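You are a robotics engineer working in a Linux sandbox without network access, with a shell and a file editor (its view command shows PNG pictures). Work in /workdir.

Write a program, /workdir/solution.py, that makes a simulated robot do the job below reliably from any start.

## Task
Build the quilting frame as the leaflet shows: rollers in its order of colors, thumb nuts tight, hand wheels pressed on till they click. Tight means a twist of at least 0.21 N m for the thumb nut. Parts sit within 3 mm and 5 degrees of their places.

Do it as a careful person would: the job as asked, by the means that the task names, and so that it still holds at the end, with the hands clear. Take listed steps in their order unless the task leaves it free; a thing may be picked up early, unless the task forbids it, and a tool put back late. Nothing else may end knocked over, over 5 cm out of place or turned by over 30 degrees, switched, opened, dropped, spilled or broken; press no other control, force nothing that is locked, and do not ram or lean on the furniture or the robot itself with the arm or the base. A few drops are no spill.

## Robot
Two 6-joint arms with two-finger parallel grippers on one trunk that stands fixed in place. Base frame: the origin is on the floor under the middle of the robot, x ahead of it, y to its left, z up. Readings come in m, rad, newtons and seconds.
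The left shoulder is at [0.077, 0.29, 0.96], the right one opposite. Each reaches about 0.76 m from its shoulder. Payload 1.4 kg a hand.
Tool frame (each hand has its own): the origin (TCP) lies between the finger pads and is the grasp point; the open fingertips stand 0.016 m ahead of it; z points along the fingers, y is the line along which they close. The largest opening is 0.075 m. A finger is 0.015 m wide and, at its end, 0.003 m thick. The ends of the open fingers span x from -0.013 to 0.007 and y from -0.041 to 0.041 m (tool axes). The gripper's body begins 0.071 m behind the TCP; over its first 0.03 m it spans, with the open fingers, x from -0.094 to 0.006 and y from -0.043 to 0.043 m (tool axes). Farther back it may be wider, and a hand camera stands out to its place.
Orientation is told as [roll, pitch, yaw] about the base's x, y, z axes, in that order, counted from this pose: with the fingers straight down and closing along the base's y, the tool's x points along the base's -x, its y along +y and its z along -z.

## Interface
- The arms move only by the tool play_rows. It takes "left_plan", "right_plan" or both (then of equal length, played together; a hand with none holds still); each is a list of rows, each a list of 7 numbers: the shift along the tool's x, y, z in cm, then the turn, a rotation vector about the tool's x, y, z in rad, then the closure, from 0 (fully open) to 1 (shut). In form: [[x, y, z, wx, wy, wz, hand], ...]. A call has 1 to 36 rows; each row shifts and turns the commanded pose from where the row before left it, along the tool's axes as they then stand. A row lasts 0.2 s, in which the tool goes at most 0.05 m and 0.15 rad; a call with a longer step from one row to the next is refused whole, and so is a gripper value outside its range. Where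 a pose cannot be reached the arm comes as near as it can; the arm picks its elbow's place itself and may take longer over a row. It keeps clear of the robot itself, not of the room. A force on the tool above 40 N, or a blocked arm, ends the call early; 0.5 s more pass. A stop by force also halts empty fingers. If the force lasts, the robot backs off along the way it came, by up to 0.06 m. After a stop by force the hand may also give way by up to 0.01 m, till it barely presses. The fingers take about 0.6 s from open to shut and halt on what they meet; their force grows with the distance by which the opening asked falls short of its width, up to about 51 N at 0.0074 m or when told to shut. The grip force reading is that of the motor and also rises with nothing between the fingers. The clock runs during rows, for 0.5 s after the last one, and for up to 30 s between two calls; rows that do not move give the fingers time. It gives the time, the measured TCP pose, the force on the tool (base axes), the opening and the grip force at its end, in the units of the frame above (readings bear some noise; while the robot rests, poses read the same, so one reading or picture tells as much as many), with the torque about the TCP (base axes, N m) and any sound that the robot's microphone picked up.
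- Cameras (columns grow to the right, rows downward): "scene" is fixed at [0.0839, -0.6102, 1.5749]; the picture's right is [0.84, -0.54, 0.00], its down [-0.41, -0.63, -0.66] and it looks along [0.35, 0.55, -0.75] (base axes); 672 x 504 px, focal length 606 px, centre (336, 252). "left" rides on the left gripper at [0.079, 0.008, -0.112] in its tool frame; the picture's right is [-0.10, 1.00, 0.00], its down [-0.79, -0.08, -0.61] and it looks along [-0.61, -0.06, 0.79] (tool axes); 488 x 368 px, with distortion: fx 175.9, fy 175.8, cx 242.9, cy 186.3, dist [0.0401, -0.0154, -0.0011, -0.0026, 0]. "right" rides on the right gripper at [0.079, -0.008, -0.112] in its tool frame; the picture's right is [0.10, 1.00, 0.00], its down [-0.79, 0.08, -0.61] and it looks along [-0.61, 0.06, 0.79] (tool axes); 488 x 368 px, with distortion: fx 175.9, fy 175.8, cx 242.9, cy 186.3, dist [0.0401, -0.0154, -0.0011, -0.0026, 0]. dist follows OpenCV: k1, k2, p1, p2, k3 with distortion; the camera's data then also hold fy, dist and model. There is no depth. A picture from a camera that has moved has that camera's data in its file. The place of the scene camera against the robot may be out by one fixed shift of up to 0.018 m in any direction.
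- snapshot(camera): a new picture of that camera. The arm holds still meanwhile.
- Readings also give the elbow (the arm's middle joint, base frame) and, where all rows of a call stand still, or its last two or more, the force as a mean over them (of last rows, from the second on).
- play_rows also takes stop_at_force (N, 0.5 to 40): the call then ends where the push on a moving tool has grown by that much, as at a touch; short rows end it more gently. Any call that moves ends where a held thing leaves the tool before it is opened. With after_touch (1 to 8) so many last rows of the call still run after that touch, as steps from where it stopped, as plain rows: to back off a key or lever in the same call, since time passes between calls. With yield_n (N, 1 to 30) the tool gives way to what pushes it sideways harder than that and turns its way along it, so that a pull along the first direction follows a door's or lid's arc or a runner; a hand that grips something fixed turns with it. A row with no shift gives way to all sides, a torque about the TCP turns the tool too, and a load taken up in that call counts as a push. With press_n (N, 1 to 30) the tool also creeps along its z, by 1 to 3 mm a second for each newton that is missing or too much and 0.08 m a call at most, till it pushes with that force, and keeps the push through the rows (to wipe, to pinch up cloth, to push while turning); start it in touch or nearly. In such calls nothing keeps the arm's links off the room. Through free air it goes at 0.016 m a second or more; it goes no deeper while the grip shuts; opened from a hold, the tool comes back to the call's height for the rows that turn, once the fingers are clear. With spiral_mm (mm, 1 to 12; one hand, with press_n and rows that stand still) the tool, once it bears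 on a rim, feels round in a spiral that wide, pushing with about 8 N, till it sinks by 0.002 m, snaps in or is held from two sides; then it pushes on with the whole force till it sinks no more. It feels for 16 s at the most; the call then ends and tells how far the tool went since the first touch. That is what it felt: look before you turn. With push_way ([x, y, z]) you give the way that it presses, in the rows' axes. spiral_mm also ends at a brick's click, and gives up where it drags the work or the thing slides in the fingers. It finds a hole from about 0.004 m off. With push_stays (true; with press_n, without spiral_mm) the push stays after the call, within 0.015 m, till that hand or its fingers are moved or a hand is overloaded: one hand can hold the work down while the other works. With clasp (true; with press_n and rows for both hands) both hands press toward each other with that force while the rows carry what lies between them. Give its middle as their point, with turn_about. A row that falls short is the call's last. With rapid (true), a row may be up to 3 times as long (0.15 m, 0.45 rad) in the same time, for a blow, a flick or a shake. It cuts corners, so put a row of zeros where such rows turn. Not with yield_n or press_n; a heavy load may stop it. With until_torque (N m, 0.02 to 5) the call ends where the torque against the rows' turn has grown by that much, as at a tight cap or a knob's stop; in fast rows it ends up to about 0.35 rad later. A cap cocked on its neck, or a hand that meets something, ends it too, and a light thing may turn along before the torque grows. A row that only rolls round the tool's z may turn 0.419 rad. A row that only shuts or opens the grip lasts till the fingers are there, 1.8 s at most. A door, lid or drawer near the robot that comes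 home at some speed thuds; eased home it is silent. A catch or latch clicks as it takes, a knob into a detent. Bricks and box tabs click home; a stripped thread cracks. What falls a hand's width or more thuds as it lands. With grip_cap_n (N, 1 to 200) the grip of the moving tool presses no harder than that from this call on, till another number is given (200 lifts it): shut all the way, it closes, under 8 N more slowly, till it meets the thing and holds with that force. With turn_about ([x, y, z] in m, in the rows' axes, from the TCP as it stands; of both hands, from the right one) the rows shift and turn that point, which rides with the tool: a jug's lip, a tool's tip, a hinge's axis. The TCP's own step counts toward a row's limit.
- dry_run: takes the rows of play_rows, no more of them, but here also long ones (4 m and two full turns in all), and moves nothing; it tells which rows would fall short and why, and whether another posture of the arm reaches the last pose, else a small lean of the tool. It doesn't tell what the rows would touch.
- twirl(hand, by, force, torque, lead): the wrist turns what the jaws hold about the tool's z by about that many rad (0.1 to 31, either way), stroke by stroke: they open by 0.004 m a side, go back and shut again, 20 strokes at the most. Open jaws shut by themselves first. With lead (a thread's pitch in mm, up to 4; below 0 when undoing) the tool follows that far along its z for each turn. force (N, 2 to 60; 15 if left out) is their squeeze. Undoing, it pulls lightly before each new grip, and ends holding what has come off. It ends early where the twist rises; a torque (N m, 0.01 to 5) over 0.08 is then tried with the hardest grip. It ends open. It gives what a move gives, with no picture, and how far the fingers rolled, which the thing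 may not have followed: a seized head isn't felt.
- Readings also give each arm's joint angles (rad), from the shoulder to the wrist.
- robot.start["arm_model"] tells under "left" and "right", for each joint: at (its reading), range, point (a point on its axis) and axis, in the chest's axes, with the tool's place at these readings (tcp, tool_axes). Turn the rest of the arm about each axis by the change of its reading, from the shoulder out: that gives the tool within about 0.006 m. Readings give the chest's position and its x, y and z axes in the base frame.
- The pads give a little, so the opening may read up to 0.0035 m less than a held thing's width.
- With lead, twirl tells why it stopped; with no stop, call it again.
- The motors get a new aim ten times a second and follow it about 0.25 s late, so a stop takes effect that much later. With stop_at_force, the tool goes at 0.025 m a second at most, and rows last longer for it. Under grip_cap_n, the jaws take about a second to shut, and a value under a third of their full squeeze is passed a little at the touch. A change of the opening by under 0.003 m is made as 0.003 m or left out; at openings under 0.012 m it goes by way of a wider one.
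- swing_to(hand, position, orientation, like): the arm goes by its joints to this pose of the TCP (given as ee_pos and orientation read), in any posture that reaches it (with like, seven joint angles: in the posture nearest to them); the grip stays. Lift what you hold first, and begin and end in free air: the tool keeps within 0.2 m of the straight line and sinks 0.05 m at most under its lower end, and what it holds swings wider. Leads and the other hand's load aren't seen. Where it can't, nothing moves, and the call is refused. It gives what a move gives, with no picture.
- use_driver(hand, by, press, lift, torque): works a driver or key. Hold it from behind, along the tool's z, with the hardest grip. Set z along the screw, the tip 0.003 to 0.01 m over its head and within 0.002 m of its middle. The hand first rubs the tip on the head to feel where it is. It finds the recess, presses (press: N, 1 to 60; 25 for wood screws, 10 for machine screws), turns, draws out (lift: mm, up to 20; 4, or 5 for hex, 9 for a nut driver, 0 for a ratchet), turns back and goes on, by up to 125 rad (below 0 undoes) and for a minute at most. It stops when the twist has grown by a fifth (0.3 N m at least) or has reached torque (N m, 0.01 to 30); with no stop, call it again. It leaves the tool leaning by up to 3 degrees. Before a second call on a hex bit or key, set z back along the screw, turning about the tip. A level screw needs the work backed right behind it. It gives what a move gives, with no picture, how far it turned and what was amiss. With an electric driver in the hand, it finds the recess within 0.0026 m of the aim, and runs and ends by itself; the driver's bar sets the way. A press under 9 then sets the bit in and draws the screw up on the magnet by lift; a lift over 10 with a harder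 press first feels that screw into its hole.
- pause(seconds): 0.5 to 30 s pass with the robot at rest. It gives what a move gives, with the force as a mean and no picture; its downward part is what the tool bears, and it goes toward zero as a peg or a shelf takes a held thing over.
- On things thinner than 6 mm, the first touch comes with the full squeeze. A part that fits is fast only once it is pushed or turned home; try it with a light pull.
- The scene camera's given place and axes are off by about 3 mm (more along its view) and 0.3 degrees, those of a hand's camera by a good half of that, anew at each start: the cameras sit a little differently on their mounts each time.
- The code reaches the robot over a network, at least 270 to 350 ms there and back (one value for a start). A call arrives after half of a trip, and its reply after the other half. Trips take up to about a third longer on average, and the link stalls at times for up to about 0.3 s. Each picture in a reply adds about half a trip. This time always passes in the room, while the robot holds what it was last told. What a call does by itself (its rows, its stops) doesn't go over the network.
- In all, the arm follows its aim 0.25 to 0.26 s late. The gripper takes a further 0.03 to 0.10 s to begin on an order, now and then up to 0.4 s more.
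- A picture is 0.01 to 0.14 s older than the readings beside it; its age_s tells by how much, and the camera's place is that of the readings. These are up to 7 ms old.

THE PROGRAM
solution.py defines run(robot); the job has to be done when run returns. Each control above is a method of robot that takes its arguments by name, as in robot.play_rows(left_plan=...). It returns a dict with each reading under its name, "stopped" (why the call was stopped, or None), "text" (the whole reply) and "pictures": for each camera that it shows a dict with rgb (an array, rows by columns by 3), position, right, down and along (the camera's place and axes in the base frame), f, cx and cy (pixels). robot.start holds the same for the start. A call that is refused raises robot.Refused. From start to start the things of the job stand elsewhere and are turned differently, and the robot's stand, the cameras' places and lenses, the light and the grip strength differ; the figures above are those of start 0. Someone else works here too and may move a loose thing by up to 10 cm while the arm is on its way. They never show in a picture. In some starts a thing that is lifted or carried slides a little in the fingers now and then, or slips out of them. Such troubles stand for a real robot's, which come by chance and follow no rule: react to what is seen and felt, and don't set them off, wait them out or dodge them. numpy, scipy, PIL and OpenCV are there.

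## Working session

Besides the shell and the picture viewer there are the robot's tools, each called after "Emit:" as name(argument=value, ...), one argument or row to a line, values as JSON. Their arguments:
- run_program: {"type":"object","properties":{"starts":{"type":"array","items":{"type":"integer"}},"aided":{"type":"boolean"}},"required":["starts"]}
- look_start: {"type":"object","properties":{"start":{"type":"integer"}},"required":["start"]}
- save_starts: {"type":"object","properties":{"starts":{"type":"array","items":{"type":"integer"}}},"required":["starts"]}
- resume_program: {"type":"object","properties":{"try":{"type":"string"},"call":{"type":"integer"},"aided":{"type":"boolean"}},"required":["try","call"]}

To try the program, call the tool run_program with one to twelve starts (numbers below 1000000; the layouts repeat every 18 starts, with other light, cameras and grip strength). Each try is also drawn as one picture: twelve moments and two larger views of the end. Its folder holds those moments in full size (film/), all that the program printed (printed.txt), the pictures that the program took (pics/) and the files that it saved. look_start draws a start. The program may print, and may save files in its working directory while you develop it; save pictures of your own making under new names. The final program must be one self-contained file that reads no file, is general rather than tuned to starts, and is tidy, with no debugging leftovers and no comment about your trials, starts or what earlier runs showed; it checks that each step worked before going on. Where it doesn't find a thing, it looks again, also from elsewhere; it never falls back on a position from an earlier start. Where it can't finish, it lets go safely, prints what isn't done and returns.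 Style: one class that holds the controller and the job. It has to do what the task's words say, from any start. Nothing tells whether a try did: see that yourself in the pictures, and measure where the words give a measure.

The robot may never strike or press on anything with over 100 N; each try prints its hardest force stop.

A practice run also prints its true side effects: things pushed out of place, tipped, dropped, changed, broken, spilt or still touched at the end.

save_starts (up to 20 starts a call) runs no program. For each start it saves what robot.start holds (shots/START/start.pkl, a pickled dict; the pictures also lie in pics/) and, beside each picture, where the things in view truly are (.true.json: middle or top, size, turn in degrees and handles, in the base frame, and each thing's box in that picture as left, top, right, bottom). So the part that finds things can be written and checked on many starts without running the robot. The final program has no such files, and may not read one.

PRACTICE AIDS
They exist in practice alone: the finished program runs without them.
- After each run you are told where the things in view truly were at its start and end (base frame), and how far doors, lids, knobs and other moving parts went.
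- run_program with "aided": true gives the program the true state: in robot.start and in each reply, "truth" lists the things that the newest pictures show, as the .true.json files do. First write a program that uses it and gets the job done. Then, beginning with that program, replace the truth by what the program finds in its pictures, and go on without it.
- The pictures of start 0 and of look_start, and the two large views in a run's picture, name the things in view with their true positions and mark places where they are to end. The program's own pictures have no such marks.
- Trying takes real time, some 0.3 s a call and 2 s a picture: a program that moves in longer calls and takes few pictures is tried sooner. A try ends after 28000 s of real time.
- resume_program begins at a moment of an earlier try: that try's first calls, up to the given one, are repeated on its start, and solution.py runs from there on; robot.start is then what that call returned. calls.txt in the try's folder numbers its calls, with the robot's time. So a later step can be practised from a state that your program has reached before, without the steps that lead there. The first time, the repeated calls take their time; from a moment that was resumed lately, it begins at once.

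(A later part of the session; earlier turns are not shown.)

```bash
cd /workdir; cat src/f_motion.py src/g_finding.py
```

```text
    # ------------------------------------------------------------ moving the arms

    def set_angles(self, arm, reading):
        angles = posture(arm.foot, reading)
        arm.play = np.clip(arm.play - (angles - arm.angles), -BACKLASH, BACKLASH)
        arm.angles = angles

    def note(self, reply):
        """Takes in the readings of a reply; after a stop or a pose out of reach, the command is near the reading."""
        self.reply, self.heard = reply, self.heard + str(reply.get("heard", ""))
        self.halt = reply["stopped"] or next((key for key in reply if "hand out of reach" in key), "")
        for arm in self.arms.values():
            reading = self.reading(arm)
            self.set_angles(arm, reading)
            arm.opening = reply[arm.name + "_opening"]
            if self.halt:
                arm.command, arm.trips = reading, 0

    def angles_for(self, arm, T, straightest=-np.pi):
        """What the joints must read for the tool to truly stand at these poses."""
        true = posture(arm.root.T, T @ inv(arm.tool.T), straightest)
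        return true - self.bend(arm, true)

    def play(self, courses, pace=0.04, still=0, **options):
        """Runs arms together through equally many postures; a course is (arm, postures) or has closures too."""
        ways = [[arm.command, *links(arm.foot, np.asarray(postures))[-1]] for arm, postures, *_ in courses]
        limits = (pace, (0.42 if options.get("rapid") else 0.14) * min(1, pace / 0.02))
        sizes = [[norm(gap(B, A).reshape(2, 3)) / limits for A, B in zip(way, way[1:])] for way in ways]
        counts = np.ceil(np.max(sizes, (0, 2))).clip(1).astype(int)
        plans = {}
        for (arm, postures, *closures), way in zip(courses, ways):
            closures = closures[0] if closures else [arm.closure] * len(postures)
            poses = np.concatenate([[way[0]]] + [between(A, B, n) for A, B, n in zip(way, way[1:], counts)])
            steps = inv(poses[:-1]) @ poses[1:]
            turns = Rotation.from_matrix(steps[:, :3, :3]).as_rotvec()
            rows = np.c_[100 * steps[:, :3, 3], turns, np.repeat(closures, counts)].tolist()
            arm.command, arm.closure = way[-1], float(closures[-1])
            plans[arm.name + "_plan"] = rows + [[0.0] * 6 + [arm.closure]] * still
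        for first in range(0, counts.sum() + still, 36):
            self.note(self.robot.play_rows(**{key: rows[first:first + 36] for key, rows in plans.items()}, **options))
            if self.halt:
                return False
        return True

    def steer(self, arm, T, pace=0.002, **options):
        """One slow step to the pose, commanded ahead by what the joints' friction holds back.

        The sticky wrist joints are left alone where they are nearly right; the others make up for them.
        """
        start, point = arm.angles, self.reading(arm)[:3, 3]
        need = self.angles_for(arm, T) - start
        moves = np.array([levers(arm.foot, start, point, way) for way in np.eye(3)])
        idle = need[3:] * (np.abs(need[3:]) < 0.006)
        need += np.r_[np.linalg.solve(moves[:, :3], moves[:, 3:] @ idle), -idle]
        share = np.clip(np.abs(need) / 0.004, 0, 1)
        lead = np.clip(posture(arm.foot, arm.command) - start - arm.bias, -FRICTION, FRICTION)
        lead += share * (np.sign(need) * FRICTION - lead)
        done = self.play([(arm, [start + need + lead + arm.bias])], pace=pace, still=2, **options)
        arm.bias = np.clip(arm.bias + 0.1 * done * share * (start + need - arm.angles), -0.02, 0.02)
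        return done

    def straight(self, moves, pace):
        """The courses that take each arm's tool along a straight line to its pose."""
        count = int(max(norm(gap(T, self.pose(arm.tool))[:3]) for arm, T in moves) / pace) + 1
        ways = [(arm, self.angles_for(arm, between(self.pose(arm.tool), T, count), -1.03)) for arm, T in moves]
        return [(arm, (way + arm.bias).clip(*limits(arm))) for arm, way in ways]

    def glide(self, arm, T, pace=0.02):
        self.run_free(self.straight([(arm, T)], pace), 1.2 * pace)

    def strain(self, arm, point, force, torque=0):
        """How far the joints must be commanded ahead for the hand to exert a force at a point, and a torque."""
        return levers(arm.root.T, arm.angles + self.bend(arm, arm.angles), point, force, torque) / STIFFNESS

    def relax(self, arms):
        """Takes the strain off the arms: they are told to be where they are."""
        self.play([(arm, [arm.angles]) for arm in arms], pace=0.012, still=1)

    def set_jaws(self, openings, **options):
        """Opens or shuts each hand to its width and waits for the fingers."""
        self.play([(arm, [posture(arm.foot, arm.command)], [np.clip(1 - width / STROKE, 0, 1)])
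                   for arm, width in openings], still=2, **options)

    def obstacles(self, without=(), arms=()):
        skipped = [*without, *(arm.held for arm in self.arms.values())]
        bodies = [(self.pose(t), SHAPES[t.kind]) for t in self.present() if not any(t is s for s in skipped)]
        bodies += [(self.table.T, self.table.fence), (np.eye(4), TRUNK)]
        for arm in arms:
            joints = links(arm.root.T, arm.angles + arm.joints.T)
            bodies += [(joints[-1], PALM + LENS)] + [(joints[i], solids) for i, solids in LIMBS.items()]
        return bodies

    def other(self, arm):
        return self.arms[ARMS[arm.name == ARMS[0]]]

    def load(self, arm):
        """The surface of what the arm holds, in the tool's frame."""
        if arm.held is None:
            return np.zeros((0, 4))
        points = apply(arm.lens.T @ arm.held.T, SKINS[arm.held.kind])
        return np.c_[points, np.full(len(points), 0.008)]

    def route(self, arm, T, opening):
        """Postures from here to the pose: the plain swing of the joints, lifted and drawn in as far as needed."""
        start, end = arm.angles + self.bend(arm, arm.angles), posture(arm.root.T, T @ inv(arm.tool.T))
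        plain = links(arm.root.T, np.linspace(start, end, 12))[-1]
        length = norm(np.diff(plain[:, :3, 3], axis=0)).sum() + 0.2 * np.abs(end - start).max()
        count = int(length / 0.03) + 2
        plain = links(arm.root.T, np.linspace(start, end, count))[-1]
        inward = unit((arm.root.T[:3, 3] - plain[:, :3, 3]) * (1, 1, 0))
        ease = np.sin(np.linspace(0, np.pi, count))[:, None] ** 0.7
        bodies, load, best = self.obstacles(arms=[self.other(arm)]), self.load(arm), (-9, None)
        low, high = limits(arm) + arm.joints.T + [[0.02], [-0.02]]
        for level, drawn in ((0, 0), (0.15, 0), (0.19, 0), (0.19, 0.05), (0.23, 0.05), (0.23, 0.12), (0.28, 0.16)):
            middle = plain.copy()
            middle[:, 2, 3] = np.maximum(middle[:, 2, 3], TABLE + level)
            middle[:, :3, 3] += drawn * ease * inward
            rise, sink = (int(abs(middle[i, 2, 3] - plain[i, 2, 3]) / 0.03) + 1 for i in (0, -1))
            way = np.concatenate([[plain[0]], between(plain[0], middle[0], rise), middle[1:],
                                  between(middle[-1], plain[-1], sink)])
            way = posture(arm.root.T, way, min(start[2], end[2], -0.85)).clip(low, high)
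            way = way[np.r_[True, norm(np.diff(way, axis=0)) > 1e-4]]
            fine = (np.repeat(way, 2, 0)[1:] + np.repeat(way, 2, 0)[:-1]) / 2
            free = room(arm.root.T, fine, opening, bodies, load, extra=0.008)
            gone = np.r_[0, norm(np.diff(links(arm.root.T, fine)[-1][:, :3, 3], axis=0)).cumsum()] / 0.2
            wanted = np.minimum(np.minimum(free[0] + gone, free[-1] + gone[-1] - gone) - 0.05, 1)
            merit = min(1, 1 + np.min((free - wanted) / wanted.clip(0.3)))
            best = max(best, (merit - 0.3 * level - 0.3 * drawn, way), key=lambda option: option[0])
            if merit == 1:
                break
        if best[0] < 0.3:
            raise NoWay(f"the {arm.name} arm finds no free way")
        return best[1] - self.bend(arm, best[1])

    def run_free(self, courses, pace):
        """Runs courses through free air; where the arms then come to rest tells what they are commanded to."""
        rests = []
        for arm, postures, *_ in courses:
            rests.append(arm.angles)
            for angles in postures:
                rests[-1] = np.clip(rests[-1], angles - FRICTION, angles + FRICTION)
        if not self.play(courses, pace, still=3):
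            raise Trouble(f"an arm did not get through: {self.halt}")
        for (arm, *_), rest in zip(courses, rests):
            arm.trips, arm.bias = arm.trips + 1, np.zeros(6)
            drift = gap(self.reading(arm), links(arm.foot, rest)[-1])
            arm.command = nudge(arm.command, drift * (1 if norm(drift[:3]) > 0.008 else max(1 / arm.trips, 0.2)))

    def travel(self, arm, T, opening=None):
        """Goes through free space to the pose, the fingers meanwhile taking the opening."""
        closure = arm.closure if opening is None else np.clip(1 - opening / STROKE, 0, 1)
        way = self.route(arm, T, max(arm.opening, opening or 0))
        arm.way_out = None
        self.run_free([(arm, way, [arm.closure] * (len(way) // 2) + [closure] * (len(way) - len(way) // 2))], 0.045)

    def withdraw(self, arms):
        """Draws the hands straight back out of the work, the way they came."""
        moves = [(arm, shift(*arm.way_out) @ self.pose(arm.tool)) for arm in arms if arm.way_out is not None]
        for _ in range(2):
            if any(norm(gap(T, self.pose(arm.tool))[:3]) > 0.009 for arm, T in moves):
                self.run_free(self.straight(moves, 0.015), 0.018)
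        for arm in arms:
            arm.way_out = None

    def parking(self, arm):
        """The pose in which a hand is out of the way, in front of its shoulder."""
        return pointing((*arm.foot[:2, 3] + 0.22 * self.table.T[:2, X], TABLE + 0.24), heading(self.table.T), 15 * DEG)

    def park(self, arm):
        if norm(gap(self.parking(arm), self.pose(arm.tool))[:3]) > 0.03:
            self.travel(arm, self.parking(arm))

    def snap(self, arm=None):
        """A picture from an arm's camera or the fixed one, with the robot's state when it was taken."""
        name = arm.name if arm else "scene"
        view = make_view(self.robot.snapshot(camera=name)["pictures"][name])
        if arm:
            self.set_angles(arm, view.T @ inv(arm.mount))
        view.arm, view.camera = arm, arm.lens if arm else self.scene
        view.state = [(a.angles, a.play, a.opening) for a in self.arms.values()]
        view.T, view.shares = self.pose(view.camera), None
        return view

    @contextmanager
    def as_in(self, view):
        """For a while, the arms count as standing where they stood when the picture was taken."""
        def swap(states):
            before = [(arm.angles, arm.play, arm.opening) for arm in self.arms.values()]
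            for arm, state in zip(self.arms.values(), states):
                arm.angles, arm.play, arm.opening = state
            return before

        now = swap(view.state)
        try:
            yield
        finally:
            swap(now)

    def study(self, view, least=0.35):
        with self.as_in(view):
            if view.arm:
                self.forget_slack(view.arm)
            self.absorb(view, least)
        return view

    def look(self, arm=None):
        return self.study(self.snap(arm))

    # ------------------------------------------------------------ finding things

    def prepare(self, view):
        """Notes for each pixel the height of the nearest known body, and which paint it shows."""
        with self.as_in(view):
            view.T = self.pose(view.camera)
            known = [(self.pose(t), SHAPES[t.kind]) for t in self.present()]
            bodies = known + self.robot_bodies(view.camera)
        grid = np.stack(np.meshgrid(*(np.arange(1.5, n, 4) for n in view.size)), -1)
        ways = rays(view, grid.reshape(-1, 2))
        depth, body, _, _ = cast(view.T[:3, 3], ways, bodies)
        height = np.where(body >= len(known), 9, np.where(body < 0, 0, view.T[2, 3] + depth * ways[:, 2]))
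        height = height.reshape(grid.shape[:2]).astype(np.float32)
        view.cover = cv2.dilate(cv2.resize(height, view.size.tolist(), interpolation=cv2.INTER_NEAREST), np.ones((3, 3)))
        if view.shares is None:
            view.shares = paint_shares(view)

    def find_table(self, views):
        """The table's frame lies on its top, square to the edge that faces the robot, and over the robot's middle."""
        xs, ys = np.arange(-0.1, 1, 0.004), np.arange(-1, 1, 0.004)
        for view in views:
            self.prepare(view)
        share, seen = plan_view(views, PAINT["table"], [shift(0, 0, TABLE)], xs, ys)
        slope = np.stack(np.gradient(cv2.GaussianBlur(share, (0, 0), 1)), -1)
        rows, columns = np.nonzero(cv2.erode(np.uint8(seen > 0), np.ones((7, 7))) & (norm(slope) > 0.05))
        edges, nears = [], np.arange(0.15, 0.55, 0.002)
        for angle in np.arange(-75, 75, 0.25) * DEG:
            way = turn(Z, angle)[:2, X]
            votes = np.histogram(way @ (xs[rows], ys[columns]), nears, weights=slope[rows, columns] @ way)[0]
            votes = np.convolve(votes, (1, 2, 3, 3, 3, 2, 1), "same")
            edges.append((votes.max(), angle, nears[votes.argmax()] + MM))
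        votes, angle, near = max(edges)
        self.say("TABLE", round(votes), angle / DEG, near)  # DEV
        if votes < 30:
            raise Trouble("the table is not in view")
        beyond = box((near + 0.32, 1), (-0.4, 0.3), (0, 0.3), "unknown")
        self.table = Bag(T=turn(Z, angle) @ shift(0, 0, TABLE), near=near,
                         backdrop=[box((near, near + 0.5), both(1), (-0.03, 0), "table")],
                         fence=[box((-0.4, near), (0.44, 1), (-0.5, 0.32), "unknown"), beyond])

    def view_of(self, point, yaw=None, distance=0.3):
        """A picture of a place from above, by the free hand that gets there best; without a yaw, from any side."""
        yaw = self.rng.uniform(-1, 1) if yaw is None else yaw
        offers = []
        for arm in self.arms.values():
            swing = np.arctan2(*(point - arm.foot[:3, 3])[1::-1])
            options = list(itertools.product(np.arange(-60, 61, 15) * DEG, np.arange(0, 50, 10) * DEG))
            poses = np.array([pointing(point, swing + a, tilt) @ shift(0.28 * distance - 0.079, 0, 0.112 - 0.96 * distance)
                              for a, tilt in options])
            angles = posture(arm.root.T, poses)
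            free = room(arm.root.T, angles, STROKE, self.obstacles(), self.load(arm), extra=0.02)
            merit = np.minimum(np.minimum(comfort(arm, angles - arm.joints.T), free), 1) - 0.2 * (arm.held is not None)
            offers += [(m - 0.3 * tilt - 0.2 * abs(a - yaw) - 0.3 * norm(point - arm.foot[:3, 3]), arm, T)
                       for m, (a, tilt), T in zip(merit, options, poses) if m > 0.5]
        for _, arm, T in sorted(offers, key=lambda offer: -offer[0])[:12:3]:
            self.park(self.other(arm))
            with suppress(NoWay):
                self.travel(arm, T, None if arm.held else STROKE)
                return self.snap(arm)
        return self.snap()

    def sweep(self, yaws):
        """Pictures all along the table."""
        views = [self.view_of(apply(self.table.T, (self.table.near + 0.19, y, 0)), yaw)
                 for y, yaw in zip(np.linspace(-0.38, 0.42, len(yaws)), yaws)]
        return views + [self.snap()]

    def propose(self, kind, rest, views, count, area):
        """The likeliest poses of a thing that rests this way, by where its paints show in the plan view."""
        cell = 0.002 if SIZES[kind] < 0.05 else 0.003
        xs, ys = np.arange(self.table.near - 0.04, self.table.near + 0.5, cell), np.arange(-0.56, 0.66, cell)
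        marks = []
        for solid in MARKS[kind]:
            corners = apply(rest, solid.corners)
            low, high = corners[:, 2].min(), corners[:, 2].max()
            planes = [self.table.T @ shift(0, 0, low + part * (high - low)) for part in (0.3, 0.8)]
            share, seen = plan_view(views, solid.paint, planes, xs, ys)
            marks.append((corners, np.where(seen > 0, share, 0.15).astype(np.float32)))
        round_ = SIZES[kind] < 0.05 and abs(rest[2, 2]) > 0.9
        span = (-9, 10) if kind == "leaflet" else (0, 1 if round_ else 360 if len(marks) > 1 or abs(rest[2, 2]) < 0.9 else 180)
        yaws = np.arange(*span, 3 if SIZES[kind] > 0.05 else 20) * DEG
        best, best_yaw = np.full((2, len(xs), len(ys)), -1.0)
        for yaw in yaws:
            merit = np.mean([cv2.filter2D(share, -1, stencil(apply(turn(Z, yaw), corners), cell))
                             for corners, share in marks], 0)
            best_yaw[merit > best], best = yaw, np.maximum(best, merit)
        grid, poses = np.stack(np.meshgrid(xs, ys, indexing="ij"), -1), []
        if area:
            within = inv(area[0]) @ self.table.T
            best[np.any(np.abs(grid @ within[:2, :2].T + within[:2, 3]) > area[1], -1)] = -1
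        while len(poses) < count and best.max() > (0.35 * poses[0][0] if poses else 0.05):
            at = np.unravel_index(best.argmax(), best.shape)
            poses.append((best[at], self.table.T @ shift(*grid[at], 0) @ turn(Z, best_yaw[at]) @ rest))
            along, across = np.moveaxis((grid - grid[at]) @ turn(Z, best_yaw[at])[:2, :2], -1, 0)
            best[(np.abs(along) < 0.012 + 0.7 * SIZES[kind]) & (np.abs(across) < 0.02)] = -1
        return poses

    def richest(self, views, things):
        """The pictures, those first that show most of the things."""
        def shown(view):
            with self.as_in(view):
                return self.edges_in(view, things).weight.sum()
        return sorted(views, key=shown, reverse=True)

    def try_place(self, thing, T, views, free=RESTING):
        """Fits the thing near a pose in the pictures that show it best; gives the match, and changes nothing."""
        before = self.remember()
        self.attach(thing, None, ROUGH[thing.kind] * free, T)
        trial = Bag(good=0, shown=0, ends=0)
        for view in self.richest(views, [thing])[:3]:
            with self.as_in(view):
                self.fit(view, [thing], 0.35)
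            trial.good += thing.match * thing.shown
            trial.shown += thing.shown
            trial.ends += thing.ends
        trial.T, trial.match = thing.T, trial.good / (trial.shown + 8)
        self.restore(*before)
        return trial

    def could_rest(self, kind, T, without=()):
        """Whether something bears a thing at this pose, and it sticks in nothing."""
        points, bodies = apply(T, SKINS[kind]), self.obstacles(without)[:-2] + [(self.table.T, self.table.backdrop)]
        core = 0.6 * points + 0.4 * points.mean(0)
        borne = not self.stages or clearance(points, bodies).min() < 0.0055
        return borne and np.mean(clearance(core, bodies) < -0.0025) < 0.1

    def find(self, things, views, rests, hints=(), free=RESTING):
        """Looks for lost things of one kind in the pictures; a roller lies the way round that its ends fit better."""
        kind = things[0].kind
        for view in views:
            self.prepare(view)
        offers, taken = [], [self.pose(thing) for thing in self.all_of(kind) if not thing.lost]
        proposals = [pair for rest, area in rests for pair in self.propose(kind, rest, views, len(things) + 1, area)]
        for merit, T in sorted(proposals, key=lambda pair: -pair[0])[:10] + [(0.2, T) for T in hints]:
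            twins = [T, T @ turn(Z, np.pi)] if kind in COLORS else [T]
            trials = sorted((self.try_place(things[0], twin, views, free) for twin in twins), key=lambda trial: -trial.ends)
            trials[0].merit = trials[0].match + 0.5 * merit
            offers.append(trials[0])
        offers.sort(key=lambda offer: -offer.merit)
        self.offers = offers  # DEV
        for offer in offers:
            lost = [thing for thing in things if thing.lost]
            apart = all(norm(apply(inv(T), offer.T[:3, 3]) / (SIZES[kind], 0.015, 1)) > 1 for T in taken)
            likely = offer.match > 0.38 and offer.merit > 0.58
            if lost and apart and likely and (kind not in PARTS or self.could_rest(kind, offer.T)):
                self.attach(lost[0], None, 0.4 * ROUGH[kind] * free, offer.T)
                lost[0].lost, lost[0].origin = False, offer.T
                taken.append(offer.T)

    def find_cradle(self, cradle, views):
        """The cradle lies under the rollers."""
        rollers = [thing for thing in self.things if thing.kind in COLORS and not thing.lost]
        trials = [self.try_place(cradle, roller.T @ shift(0, y, -CRADLE_AXIS), views)
                  for roller in rollers[:1] for y in SLOTS]
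        best = max(trials, key=lambda trial: trial.match, default=None)
        if best and best.match > 0.35:
            self.attach(cradle, None, spread(1.5, 1) * RESTING, best.T)
            cradle.lost = False

    def calibrate(self, views):
        """Learns the errors of arms and cameras afresh from the things found so far."""
        poses, cov = self.untaught
        self.restore(poses, np.pad(cov, (0, len(self.cov) - len(cov))))
        for k in (X, Y):
            together = [node.at.start + k for node in [self.scene] + [arm.root for arm in self.arms.values()]]
            self.cov[np.ix_(together, together)] += 0.008 ** 2
        found = [thing for thing in self.things if not thing.lost]
        for thing in found:
            self.loosen(thing, spread(1.5, 0.5) * RESTING)
        for view in self.richest(views, found):
            self.study(view, least=0.55)
```

```bash
cd /workdir; cat src/h_handling.py src/i_job.py
```

```text
    # ------------------------------------------------------------ choosing grasps

    def judge(self, arm, tools, rise, opening=0, bodies=None):
        """The merit, up to 1, of tool poses that are reached from the rise; a level push should spare the wrist."""
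        angles, above = (self.angles_for(arm, poses) for poses in (tools, shift(*rise) @ tools))
        headroom = (apply(tools, HAND_CORNERS)[..., Z].min(-1) - TABLE) / 0.007
        apart = (norm(tools[..., :2, 3] - self.parking(self.other(arm))[:2, 3]) - 0.135) / 0.05
        merit = np.min([comfort(arm, angles), comfort(arm, above), headroom, apart], 0).clip(max=1)
        good = merit > 0.15
        if bodies and good.any():
            free = room(arm.root.T, posture(arm.root.T, tools[good]), np.broadcast_to(opening, good.shape)[good], bodies)
            merit[good] = np.minimum(merit[good], free / 0.7)
        strain = levers(arm.root.T, angles, tools[..., :3, 3], unit(np.array(rise)) * (1, 1, 0))[..., 3:]
        askew = tools[..., :3, Y] @ unit(np.array(rise))
        return merit - 0.02 * (angles[..., 4] ** 2 + angles[..., 5] ** 2) - 4 * np.abs(strain).max(-1) - 0.2 * askew ** 2

    def rate(self, arm, kind, T, rise=HOVER * UP, spare=GRASP_GAP, bodies=None, tables=GRASPS):
        """The merit of each grasp on each twin of a thing at this pose; under a washer, the fingers must miss its rib."""
        table = tables[kind]
        tools = T @ TWINS[kind] @ table.pose[:, None]
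        merit = self.judge(arm, tools, rise, jaws_for(table, spare)[:, None], bodies and bodies + [(T, SHAPES[kind])])
        if bodies and kind == "washer" and T[2, 3] < TABLE + 2 * RIB_TOP:
            merit = np.minimum(merit, self.judge(arm, tools, rise, table.width[:, None], bodies))
        return merit

    def plan_carry(self, kind, start, goal, rise, bodies, arms, free=False, tables=GRASPS):
        """The arm and grasp that best take a thing from one pose to another, where there may be nothing in the way."""
        plans = []
        for arm in arms:
            taking = self.rate(arm, kind, start, bodies=bodies, tables=tables)
            if taking.max() > 0.15:
                giving = self.rate(arm, kind, goal, rise, RELEASE_GAP, None if free else bodies, tables)
                merit = np.minimum(taking.max(1), giving.max(1))
                i = np.argmax(merit - tables[kind].cost + 0.2 * (taking.max(1) + giving.max(1)) - (merit < 0.15))
                plans.append(Bag(arm=arm, merit=merit[i], grasp=tables[kind][i],
                                 start=TWINS[kind][taking[i].argmax()], goal=TWINS[kind][giving[i].argmax()]))
        return max(plans, key=lambda plan: plan.merit - 25 * plan.grasp.sink, default=Bag(merit=-1))

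    def free_places(self, thing, drops):
        """Pairs of poses, clear of all else, in which the thing could be let go and come to rest, and a toll for each."""
        kind, bodies, places = thing.kind, self.obstacles([thing]), []
        lifted = [(shift(0, 0, 0.03) @ T, solids) for T, solids in bodies]
        for rolls in [(0, 0)] + drops:
            drop, rest = (resting(SHAPES[kind], roll) for roll in rolls)
            yaws = [0] if kind in ROUND and not rolls[0] else np.arange(0, 360, 45) * DEG
            for x, y, yaw in itertools.product((0.045, 0.09, 0.14, 0.2), np.arange(-0.36, 0.37, 0.06), yaws):
                T = self.table.T @ shift(self.table.near + x, y, 0) @ turn(Z, yaw)
                points = apply(T @ rest, SKINS[kind][::3])
                on_table = apply(inv(self.table.T), points)[:, 0].min() > self.table.near + 0.015
                if on_table and clearance(points + 0.03 * UP, lifted).min() > 0.022:
                    places.append((T @ drop, T @ rest, 0.1 * (rolls[0] != rolls[1] or kind in ("washer", *COLORS))))
        if kind == "washer":
            taken = [self.pose(other)[:3, 3] for other in self.loose(kind) if other is not thing]
            ribs = [strip.T @ T for strip in self.all_of("strip") if not strip.lost for T in HOLDERS[kind][2]]
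            places += [(T, T, 0) for T in ribs if all(norm(T[:3, 3] - point) > 0.035 for point in taken)]
        places.append((thing.origin, thing.origin, 0 if self.could_rest(kind, thing.origin, [thing]) else 9))
        return map(np.array, zip(*places))

    def plan_stopover(self, thing, goal, rise):
        """The first move of the best way to the goal over the table: for a new grasp, the other hand or to set it upright.

        The places are first rated as if nothing stood near them, and in full only as they come to look best.
        """
        kind, bodies, start = thing.kind, self.obstacles([thing]), self.pose(thing)
        fallen = kind in DROPS and start[2, 2] < 0.9
        tables = ALL_GRASPS if fallen else GRASPS
        drops, rests, tolls = self.free_places(thing, DROPS[kind] if fallen else [])

        def merits(T, *more, bodies=None):
            return np.array([self.rate(arm, kind, T, *more, bodies=bodies, tables=tables).max(1) - 0.5 * tables[kind].cost
                             for arm in self.arms.values()], np.float32)

        def shared(a, b):
            return np.minimum(a, b).max((-1, -2))

        leaving, arriving = merits(start, bodies=bodies), merits(goal, rise, RELEASE_GAP, bodies=bodies)
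        arriving[:, len(GRASPS[kind]):] = -1
        giving, taking = np.array([merits(T) for T in drops]), np.array([merits(T) for T in rests])
        hops, checked = np.array([shared(row, giving) for row in taking]), set()
        while True:
            first, value, choices = shared(leaving, giving) - tolls, shared(taking, arriving), []
            for _ in range(3):
                onward = 0.8 * np.minimum(hops - tolls, value)
                choices.append(np.where(onward.max(1) > value, onward.argmax(1), np.arange(len(value))))
                value = np.maximum(value, onward.max(1))
            merit = np.minimum(first, value)
            way = [np.argmax(merit + 0.1 * (first + value) - 0.1 * norm((rests - start)[:, :3, 3]) - (merit < 0.1))]
            for choice in choices[::-1]:
                way.append(choice[way[-1]])
            if checked.issuperset(way) or merit[way[0]] < 0.1:
                plan = self.plan_carry(kind, start, drops[way[0]], HOVER * UP, bodies, self.arms.values(), tables=tables)
                return Bag(thing=thing, plan=plan, drop=drops[way[0]], rest=rests[way[0]], merit=min(merit[way[0]], plan.merit))
            for i in set(way) - checked:
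                giving[i], taking[i] = merits(drops[i], HOVER * UP, RELEASE_GAP, bodies=bodies), merits(rests[i], bodies=bodies)
                hops[i], hops[:, i] = shared(taking[i], giving), shared(taking, giving[i])
                checked.add(i)

    # ------------------------------------------------------------ taking and setting down

    def step(self, arm, T):
        if not self.steer(arm, T):
            raise Trouble(f"the {arm.name} hand did not get through: {self.halt}")

    def sight(self, arm, thing):
        """Makes sure that the thing still lies where the hand is about to take it."""
        before = self.pose(thing)
        self.loosen(thing, spread(2.5, 1.5) * RESTING * (thing.seat is None))
        self.look(arm)
        if thing.shown > 5 and thing.match < 0.3 and thing.seat is None:
            thing.lost = True
            raise Trouble(f"the {thing.kind} is no longer in its place")
        if norm(gap(self.pose(thing), before)[:3]) > 0.008 and thing.seat is None:
            raise Trouble(f"the {thing.kind} has moved")

    def reach_for(self, thing, plan, hover=HOVER):
        """Brings the open fingers round the thing as planned."""
        arm, way = plan.arm, along_pads(self.pose(thing) @ plan.start @ plan.grasp.pose, UP)

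        def target(height):
            return shift(*way * height / way[Z]) @ self.pose(thing) @ plan.start @ plan.grasp.pose

        arm.grasp = plan.grasp
        self.travel(arm, target(hover), jaws_for(plan.grasp, GRASP_GAP))
        self.sight(arm, thing)
        top = apply(self.pose(thing), SKINS[thing.kind])[:, 2].max()
        above = max(top + 0.004 - apply(target(0), FINGER_SKINS[1][:, :3])[:, 2].min(), 0.006)
        arm.way_out = hover * way
        self.glide(arm, target(above + 0.008))
        self.step(arm, target(above))
        self.sight(arm, thing)
        for height in (0.5 * above, -plan.grasp.sink):
            self.step(arm, target(height))
        if gap(self.pose(arm.tool), target(0))[Z] > 0.006:
            raise Trouble(f"the fingers do not get down beside the {thing.kind}")

    @staticmethod
    def grips(arm):
        return abs(arm.opening - arm.grasp.width + 0.0015) < 0.003

    def take(self, thing, plan):
        """Grips the thing as planned and lifts it, off the studs or its journal if it is on the frame."""
        arm = plan.arm
        self.park(self.other(arm))
        self.reach_for(thing, plan)
        if thing.parent is None:
            thing.origin = thing.T
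        self.set_jaws([(arm, 0)])
        if not self.grips(arm):
            self.loosen(thing, ROUGH[thing.kind] * RESTING)
            raise Trouble(f"the fingers shut to {arm.opening:.4f} m on the {thing.kind}")
        arm.way_out = max(HOVER, (STUD_TOP + 0.02 - thing.T[2, 3]) * (thing.parent is self.base)) * UP
        if thing.kind == "wheel" and self.seat_near(thing, 0.02):
            arm.way_out = self.pose(self.base)[:3, :3] @ RIGHT * 0.04
        held = inv(self.pose(arm.tool)) @ self.pose(thing) @ plan.start
        self.attach(thing, arm.lens, spread(0.8, 1), self.pose(arm.tool) @ self.squared(held, plan.grasp.pose))
        arm.held, thing.seat = thing, None
        self.withdraw([arm])
        self.look_at_held(arm)

    @staticmethod
    def squared(held, grasp):
        """A thing's pose in the tool's frame once the pads have left it only its offset along them from the grasp."""
        offset = held @ grasp
        return shift(*offset[:3, 3] * (1, 0, 1)) @ turn(Y, np.arctan2(offset[0, 2], offset[2, 2])) @ inv(grasp)

    def look_at_held(self, arm, slide=1, far=False):
        """Looks at what the hand holds, allowing that it has slid along the pads: a little, or even far if that fits better."""
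        thing, pads = arm.held, arm.lens.T[:3, :3].T
        if not self.grips(arm):
            raise Trouble(f"the {thing.kind} has slipped from the fingers")
        views = [self.snap(arm)] + ([self.snap()] if far and thing.kind not in ROUND else [])
        near, wide = slide * spread((1, 0.1, 1), (0.1, 1.5, 0.1)), spread((5, 0.3, 5), (0.3, 6, 0.3))
        (poses, cov), trials = self.remember(), []
        for sigma, order in [(near, views)] + [(wide, views), (wide, views[::-1])] * far:
            self.restore(poses, cov.copy())
            self.loosen(thing, sigma, pads)
            merit = 0
            for view in order:
                self.study(view)
                merit += (thing.match - 0.5) * thing.shown + (sigma is near) * (2 + 0.04 * thing.shown)
            trials.append((merit, self.remember()))
        self.restore(*max(trials, key=lambda trial: trial[0])[1])
        if far: self.say("HELD", thing.kind, [(round(m, 1), (gap(st[0][self.nodes.index(thing) if 0 else [n is thing for n in self.nodes].index(True)], poses[[n is thing for n in self.nodes].index(True)]) * U).round(1)) for m, st in trials])  # DEV
        return self.study(views[0]) if far else views[0]

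    def tool_for(self, arm, T):
        """The tool's pose that brings what it holds to T."""
        return T @ inv(arm.lens.T @ arm.held.T)

    def release(self, arm, parent=None, T=None):
        thing = arm.held
        self.attach(thing, parent, spread(1.5, 1.5) * RESTING, T)
        arm.held, arm.way_out = None, 0.05 * along_pads(self.pose(arm.tool), arm.way_out)
        self.set_jaws([(arm, jaws_for(arm.grasp, RELEASE_GAP))])
        self.withdraw([arm])

    def set_down(self, arm, drop, rest):
        """Lets what the hand holds go on the table in the one pose, and sees it come to rest in the other."""
        thing = arm.held
        self.travel(arm, shift(0, 0, 0.03) @ self.tool_for(arm, drop))
        self.look_at_held(arm, far=True)
        arm.way_out = HOVER * UP
        for height in (0.012, 0.004, -0.001):
            self.step(arm, shift(0, 0, height) @ self.tool_for(arm, drop))
        self.release(arm, None, shift(*gap(self.pose(thing), drop)[:2], 0) @ rest)
        self.sight(arm, thing)

    # ------------------------------------------------------------ parts that no hand can take

    def handiness(self, thing, T):
        """How well the better hand could take the thing at this pose."""
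        bodies, cost = self.obstacles([thing]), ALL_GRASPS[thing.kind].cost
        return max(np.max(self.rate(arm, thing.kind, T, bodies=bodies, tables=ALL_GRASPS).max(1) - 0.5 * cost)
                   for arm in self.arms.values())

    def plan_drag(self, thing):
        """The best way to drag a thing over the table with the fingertips on its top, a little behind its middle."""
        T, bodies, plans = self.pose(thing), self.obstacles([thing]), []
        points = apply(T, SKINS[thing.kind])
        top = np.r_[(points.min(0) + points.max(0))[:2] / 2, points[:, 2].max()]
        lifted = [(shift(0, 0, 0.03) @ B, solids) for B, solids in bodies]
        least = min(0.005, clearance(points + 0.03 * UP, lifted).min() - MM)
        hands = np.array([pointing((0, 0, 0), 0, tilt * DEG) @ turn(Z, roll * DEG) @ shift(0, 0, -FINGERTIP)
                          for tilt in range(0, 80, 5) for roll in (-90, 0, 90)])
        hands[:, :3, 3] -= [tips[tips[:, 2] < tips[:, 2].min() + MM].mean(0) for tips in apply(hands, TIP_CORNERS)]
        for angle, length in itertools.product(np.arange(0, 360, 30) * DEG, (0.035, 0.07)):
            move = length * turn(Z, angle)[:3, X]
            path = np.vstack([points + part * move for part in np.linspace(0.1, 1, 7)])
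            ahead, aside, _ = apply(inv(self.table.T), [top, top + move]).T
            inside = ahead[1] > self.table.near + 0.04 and abs(aside[1]) < max(0.38, abs(aside[0]))
            if not inside or clearance(path + 0.03 * UP, lifted).min() < least:
                continue
            gain = self.handiness(thing, shift(*move) @ T)
            for arm in self.arms.values():
                swing = np.arctan2(*(top - arm.foot[:3, 3])[1::-1])
                tools = shift(*top - 0.005 * unit(move)) @ turn(Z, swing) @ hands
                merit = np.minimum(self.judge(arm, shift(0, 0, 0.004) @ tools, LOW_HOVER * UP, 0, self.obstacles()),
                                   self.judge(arm, shift(*move) @ tools, LOW_HOVER * UP, 0, bodies))
                plans.append(Bag(arm=arm, tool=inv(T) @ tools[merit.argmax()], move=move,
                                 merit=min(gain, 3 * merit.max()) + 0.1 * merit.max()))
        return max(plans, key=lambda plan: plan.merit, default=Bag(merit=-1))

    def drag(self, thing):
        """Drags a thing to where it is handier, if there is such a place; tells whether it did."""
        plan = self.plan_drag(thing)
        if thing.parent or plan.merit < max(self.handiness(thing, self.pose(thing)), 0.1) + 0.15:
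            return False
        arm = plan.arm
        self.park(self.other(arm))
        self.travel(arm, shift(0, 0, LOW_HOVER) @ self.pose(thing) @ plan.tool, 0)
        arm.way_out = LOW_HOVER * UP
        self.sight(arm, thing)
        start = self.pose(thing) @ plan.tool
        for height in (0.015, 0.005, 0):
            self.step(arm, shift(0, 0, height) @ start)
        ahead = arm.bias + self.strain(arm, self.pose(thing)[:3, 3], -4 * UP)
        self.play([(arm, [self.angles_for(arm, start) + ahead])], pace=0.004, still=2)
        touch = self.pose(arm.tool)
        self.play([(arm, self.angles_for(arm, between(start, shift(*plan.move) @ start, 12)) + ahead)], pace=0.006, still=2)
        moved = gap(self.pose(arm.tool), touch)[:2]
        self.attach(thing, None, ROUGH[thing.kind] * RESTING, shift(*moved, 0) @ self.pose(thing))
        self.relax([arm])
        self.withdraw([arm])
        self.sight(arm, thing)
        return True

    # ------------------------------------------------------------ the survey

    def search_for(self, kind, views):
        """Looks in the pictures for the lost things of a kind, in their holder if they have one."""
        lost = [thing for thing in self.all_of(kind) if thing.lost]
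        holder, extent, places = HOLDERS.get(kind, (None, None, ()))
        holders = [thing.T for thing in self.all_of(holder) if not thing.lost]
        if lost and kind == "cradle":
            self.find_cradle(lost[0], views)
        elif lost and holders:
            self.find(lost, views, [(RESTS[kind][0], (holders[0], extent))], [holders[0] @ T for T in places])
        elif lost and kind != "washer":
            self.find(lost, views, [(RESTS[kind][0], None)])

    def survey(self):
        """Finds the table and all that is on it, and learns the robot's errors on the way."""
        for group in INVENTORY:
            for kind, count in group.items():
                for _ in range(count):
                    self.add_thing(kind, np.eye(4), SLACK)
        (self.base,), (leaflet,) = self.all_of("base"), self.all_of("leaflet")
        views = [self.snap()]
        self.find_table(views)
        for yaws in ((-20, 15, -20, 20, -15, 10), (20, -20, 20, -15, 25, -20, 30), (0, -40, 40, -40, 0)):
            views += self.sweep(np.array(yaws) * DEG)
            for group in INVENTORY:
                for kind in group:
                    self.search_for(kind, views)
                self.calibrate(views)
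            self.find_table(views)
            if not any(thing.lost for thing in self.things):
                break
        if self.base.lost or leaflet.lost:
            raise Trouble("the base or the leaflet is not to be found")
        self.home = self.pose(self.base)
        sheet = inv(self.table.T) @ leaflet.T @ shift(-0.004, 0, 0) @ turn(Y, LEAFLET_LEAN)
        self.table.fence[-1] = box((0, 0.1), both(LEAFLET_WIDTH / 2 + 0.01), (0, LEAFLET_LENGTH + 0.01), "unknown", sheet)
        self.table.backdrop.append(self.table.fence[-1])
        leaflet.lost = True
        self.stages = make_stages(self.read_leaflet(leaflet.T, views))

    def read_leaflet(self, T, views):
        """The rollers' colors, from the tape on, as the leaflet's view from above shows them against its paper."""
        sheet, readings = T @ turn(Y, LEAFLET_LEAN - 90 * DEG), []
        for _ in range(4):
            for view, offset in itertools.product(views, np.arange(-8, 9, 2) * MM):
                pixels = plane_pixels(view, sheet, STRIPES + offset, STRIPE_MIDDLE + np.arange(-16, 80, 2) * MM)
                tones = cv2.remap(view.tone, pixels, None, cv2.INTER_LINEAR)
                inks = np.median(tones[:, :17], 1) - np.median(tones[:, 34:], (0, 1))
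                readings += [(norm(inks - [INKS[color] for color in order]).max(), order)
                             for order in itertools.permutations(COLORS)]
            self.say("LEAFLET", sorted(readings)[0], min(r for r in readings if r[1] != min(readings)[1]))  # DEV
            if min(readings)[0] < 0.25:
                return min(readings)[1]
            views = [self.study(self.view_of(apply(T, (-0.05, STRIPE_MIDDLE, 0)), distance=0.25))]
        raise Trouble("the leaflet cannot be read")

    # ------------------------------------------------------------ drawing the frame into reach

    def loose(self, kind):
        return [thing for thing in self.all_of(kind) if not thing.lost and thing.seat is None]

    def frame_parts(self):
        return [thing for thing in self.things if thing is self.base or thing.parent is self.base]

    def stands(self):
        """The poses to which the frame can slide without touching anything or leaving the table."""
        now = self.pose(self.base)
        rim = skin(SHAPES["base"][:1], 0.012)
        rim = rim[np.any(np.abs(rim[:, :2]) > (0.11, 0.122), 1)] + (0, 0, 0.01)
        bodies = [(shift(0, 0, 0.01) @ T, solids) for T, solids in self.obstacles(self.frame_parts())]
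        least = min(0.012, clearance(apply(now, rim), bodies).min() - MM)
        middle = apply(inv(self.table.T), self.home[:3, 3])
        for x, y, yaw in itertools.product(np.arange(-0.09, 0.01, 0.015), (0.02, 0, -0.02, -0.04, -0.07, -0.1),
                                           (26, 18, 9, 0, -9, -18, -24)):
            T = self.table.T @ shift(*(middle + (x, y, 0))) @ turn(Z, yaw * DEG)
            points = apply(between(now, T, 7), rim)
            inside = apply(inv(self.table.T), points[-1])[:, 0].min() > self.table.near
            if inside and clearance(points.reshape(-1, 3), bodies).min() > least:
                yield T

    def takings(self, fittings, without=()):
        """For each loose part that these fittings need, the merit of each arm's grasps on it."""
        return [(t.kind, np.array([self.rate(arm, t.kind, self.pose(t), bodies=self.obstacles([t, *without])).max(1)
                                   for arm in self.arms.values()]))
                for kind in dict.fromkeys(fitting.kind for fitting in fittings) for t in self.loose(kind)]

    def ease(self, fittings, stand, takings, bodies=None):
        """How easily the fittings get their parts, each the handiest one left, with the frame at this stand."""
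        merits, takings = [], list(takings)
        for f in fittings:
            goal, rise = stand @ f.goal, stand[:3, :3] @ f.rise
            giving = [self.rate(arm, f.kind, goal, rise, RELEASE_GAP, bodies).max(1) for arm in self.arms.values()]
            ways = [np.max(np.minimum(np.maximum(taking, 0.4 * (kind == "wheel")), giving) - 0.5 * GRASPS[kind].cost)
                    if kind == f.kind else -9 for kind, taking in takings]
            merits.append(max(ways + [-1]))
            if merits[-1] > -1:
                takings.pop(np.argmax(ways))
            if f.kind == "nut":
                turning = 2 * self.plan_strokes(stand @ f.seat, bodies).merit
                merits[-1] = turning if f.thing else min(3 * merits[-1], turning)
            bodies = bodies and bodies + [(stand @ f.seat, SHAPES[f.kind])]
        return (2 * min(merits) + np.mean(merits)) / 3

    def best_stand(self, fittings, favored):
        """Where the frame should stand for these fittings; the likeliest stands are rated again with all that is near."""
        takings, now, best = self.takings(fittings, self.frame_parts()), self.base.T, (-9, favored)
        tolls = [(0, favored)] + [(0.1 + norm(gap(T, favored) * (1, 1, 1, 0, 0, 0.2)), T) for T in self.stands()]
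        hopes = [(self.ease(fittings, T, takings) - toll, toll, T) for toll, T in tolls]
        for hope, toll, T in sorted(hopes, key=lambda option: -option[0])[:60]:
            if hope > best[0] + 0.02:
                self.base.T = T
                merit = self.ease(fittings, T, self.takings(fittings), self.obstacles()) - toll
                best = max(best, (merit, T), key=lambda option: option[0])
        self.base.T = now
        self.options = [best]  # DEV
        return best[1]

    def slide_frame(self, goal):
        """Takes the frame by its sides and slides it to the goal; the soft arms are led on by what they lag."""
        now, plans = self.pose(self.base), []
        if norm(gap(goal, now) * (1, 1, 1, 0, 0, 0.15)) < 0.015:
            return
        for arm, side in zip(self.arms.values(), (1, -1)):
            part = max((t for t in self.all_of("cheek", "rail") if t.seat is not None and side * t.T[1, 3] > 0),
                       key=lambda t: t.T[2, 3])
            plan = self.plan_carry(part.kind, now @ part.T, goal @ part.T, HOVER * UP, self.obstacles([part]), [arm], True)
            if plan.merit < 0.2:
                return
            plans.append((part, plan))
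        arms = [plan.arm for _, plan in plans]
        for part, plan in plans:
            self.reach_for(part, plan)
        self.set_jaws([(arm, 0) for arm in arms])
        start = now = self.pose(self.base)
        holds = [inv(now) @ self.pose(arm.tool) for arm in arms]
        aim = goal
        for _ in range(2):
            way = between(start, aim, int(norm(gap(aim, start) * (1, 1, 1, 0, 0, 0.15)) / 0.008) + 1)
            if not self.play([(arm, self.angles_for(arm, way @ hold)) for arm, hold in zip(arms, holds)], 0.012, 2):
                break
            lag = np.mean([gap(goal, self.pose(arm.tool) @ inv(hold)) for arm, hold in zip(arms, holds)], 0)
            start, aim = aim, nudge(aim, 0.8 * lag * (1, 1, 0, 0, 0, 1))
        self.relax(arms)
        moved = np.mean([gap(self.pose(arm.tool) @ inv(hold), now) for arm, hold in zip(arms, holds)], 0)
        self.attach(self.base, None, spread(3, 1.5) * RESTING, nudge(now, moved * (1, 1, 0, 0, 0, 1)))
        self.set_jaws([(arm, 0.02 + 2 * GRASP_GAP) for arm in arms])
        self.withdraw(arms)
        for arm in arms:
            self.look(arm)
```

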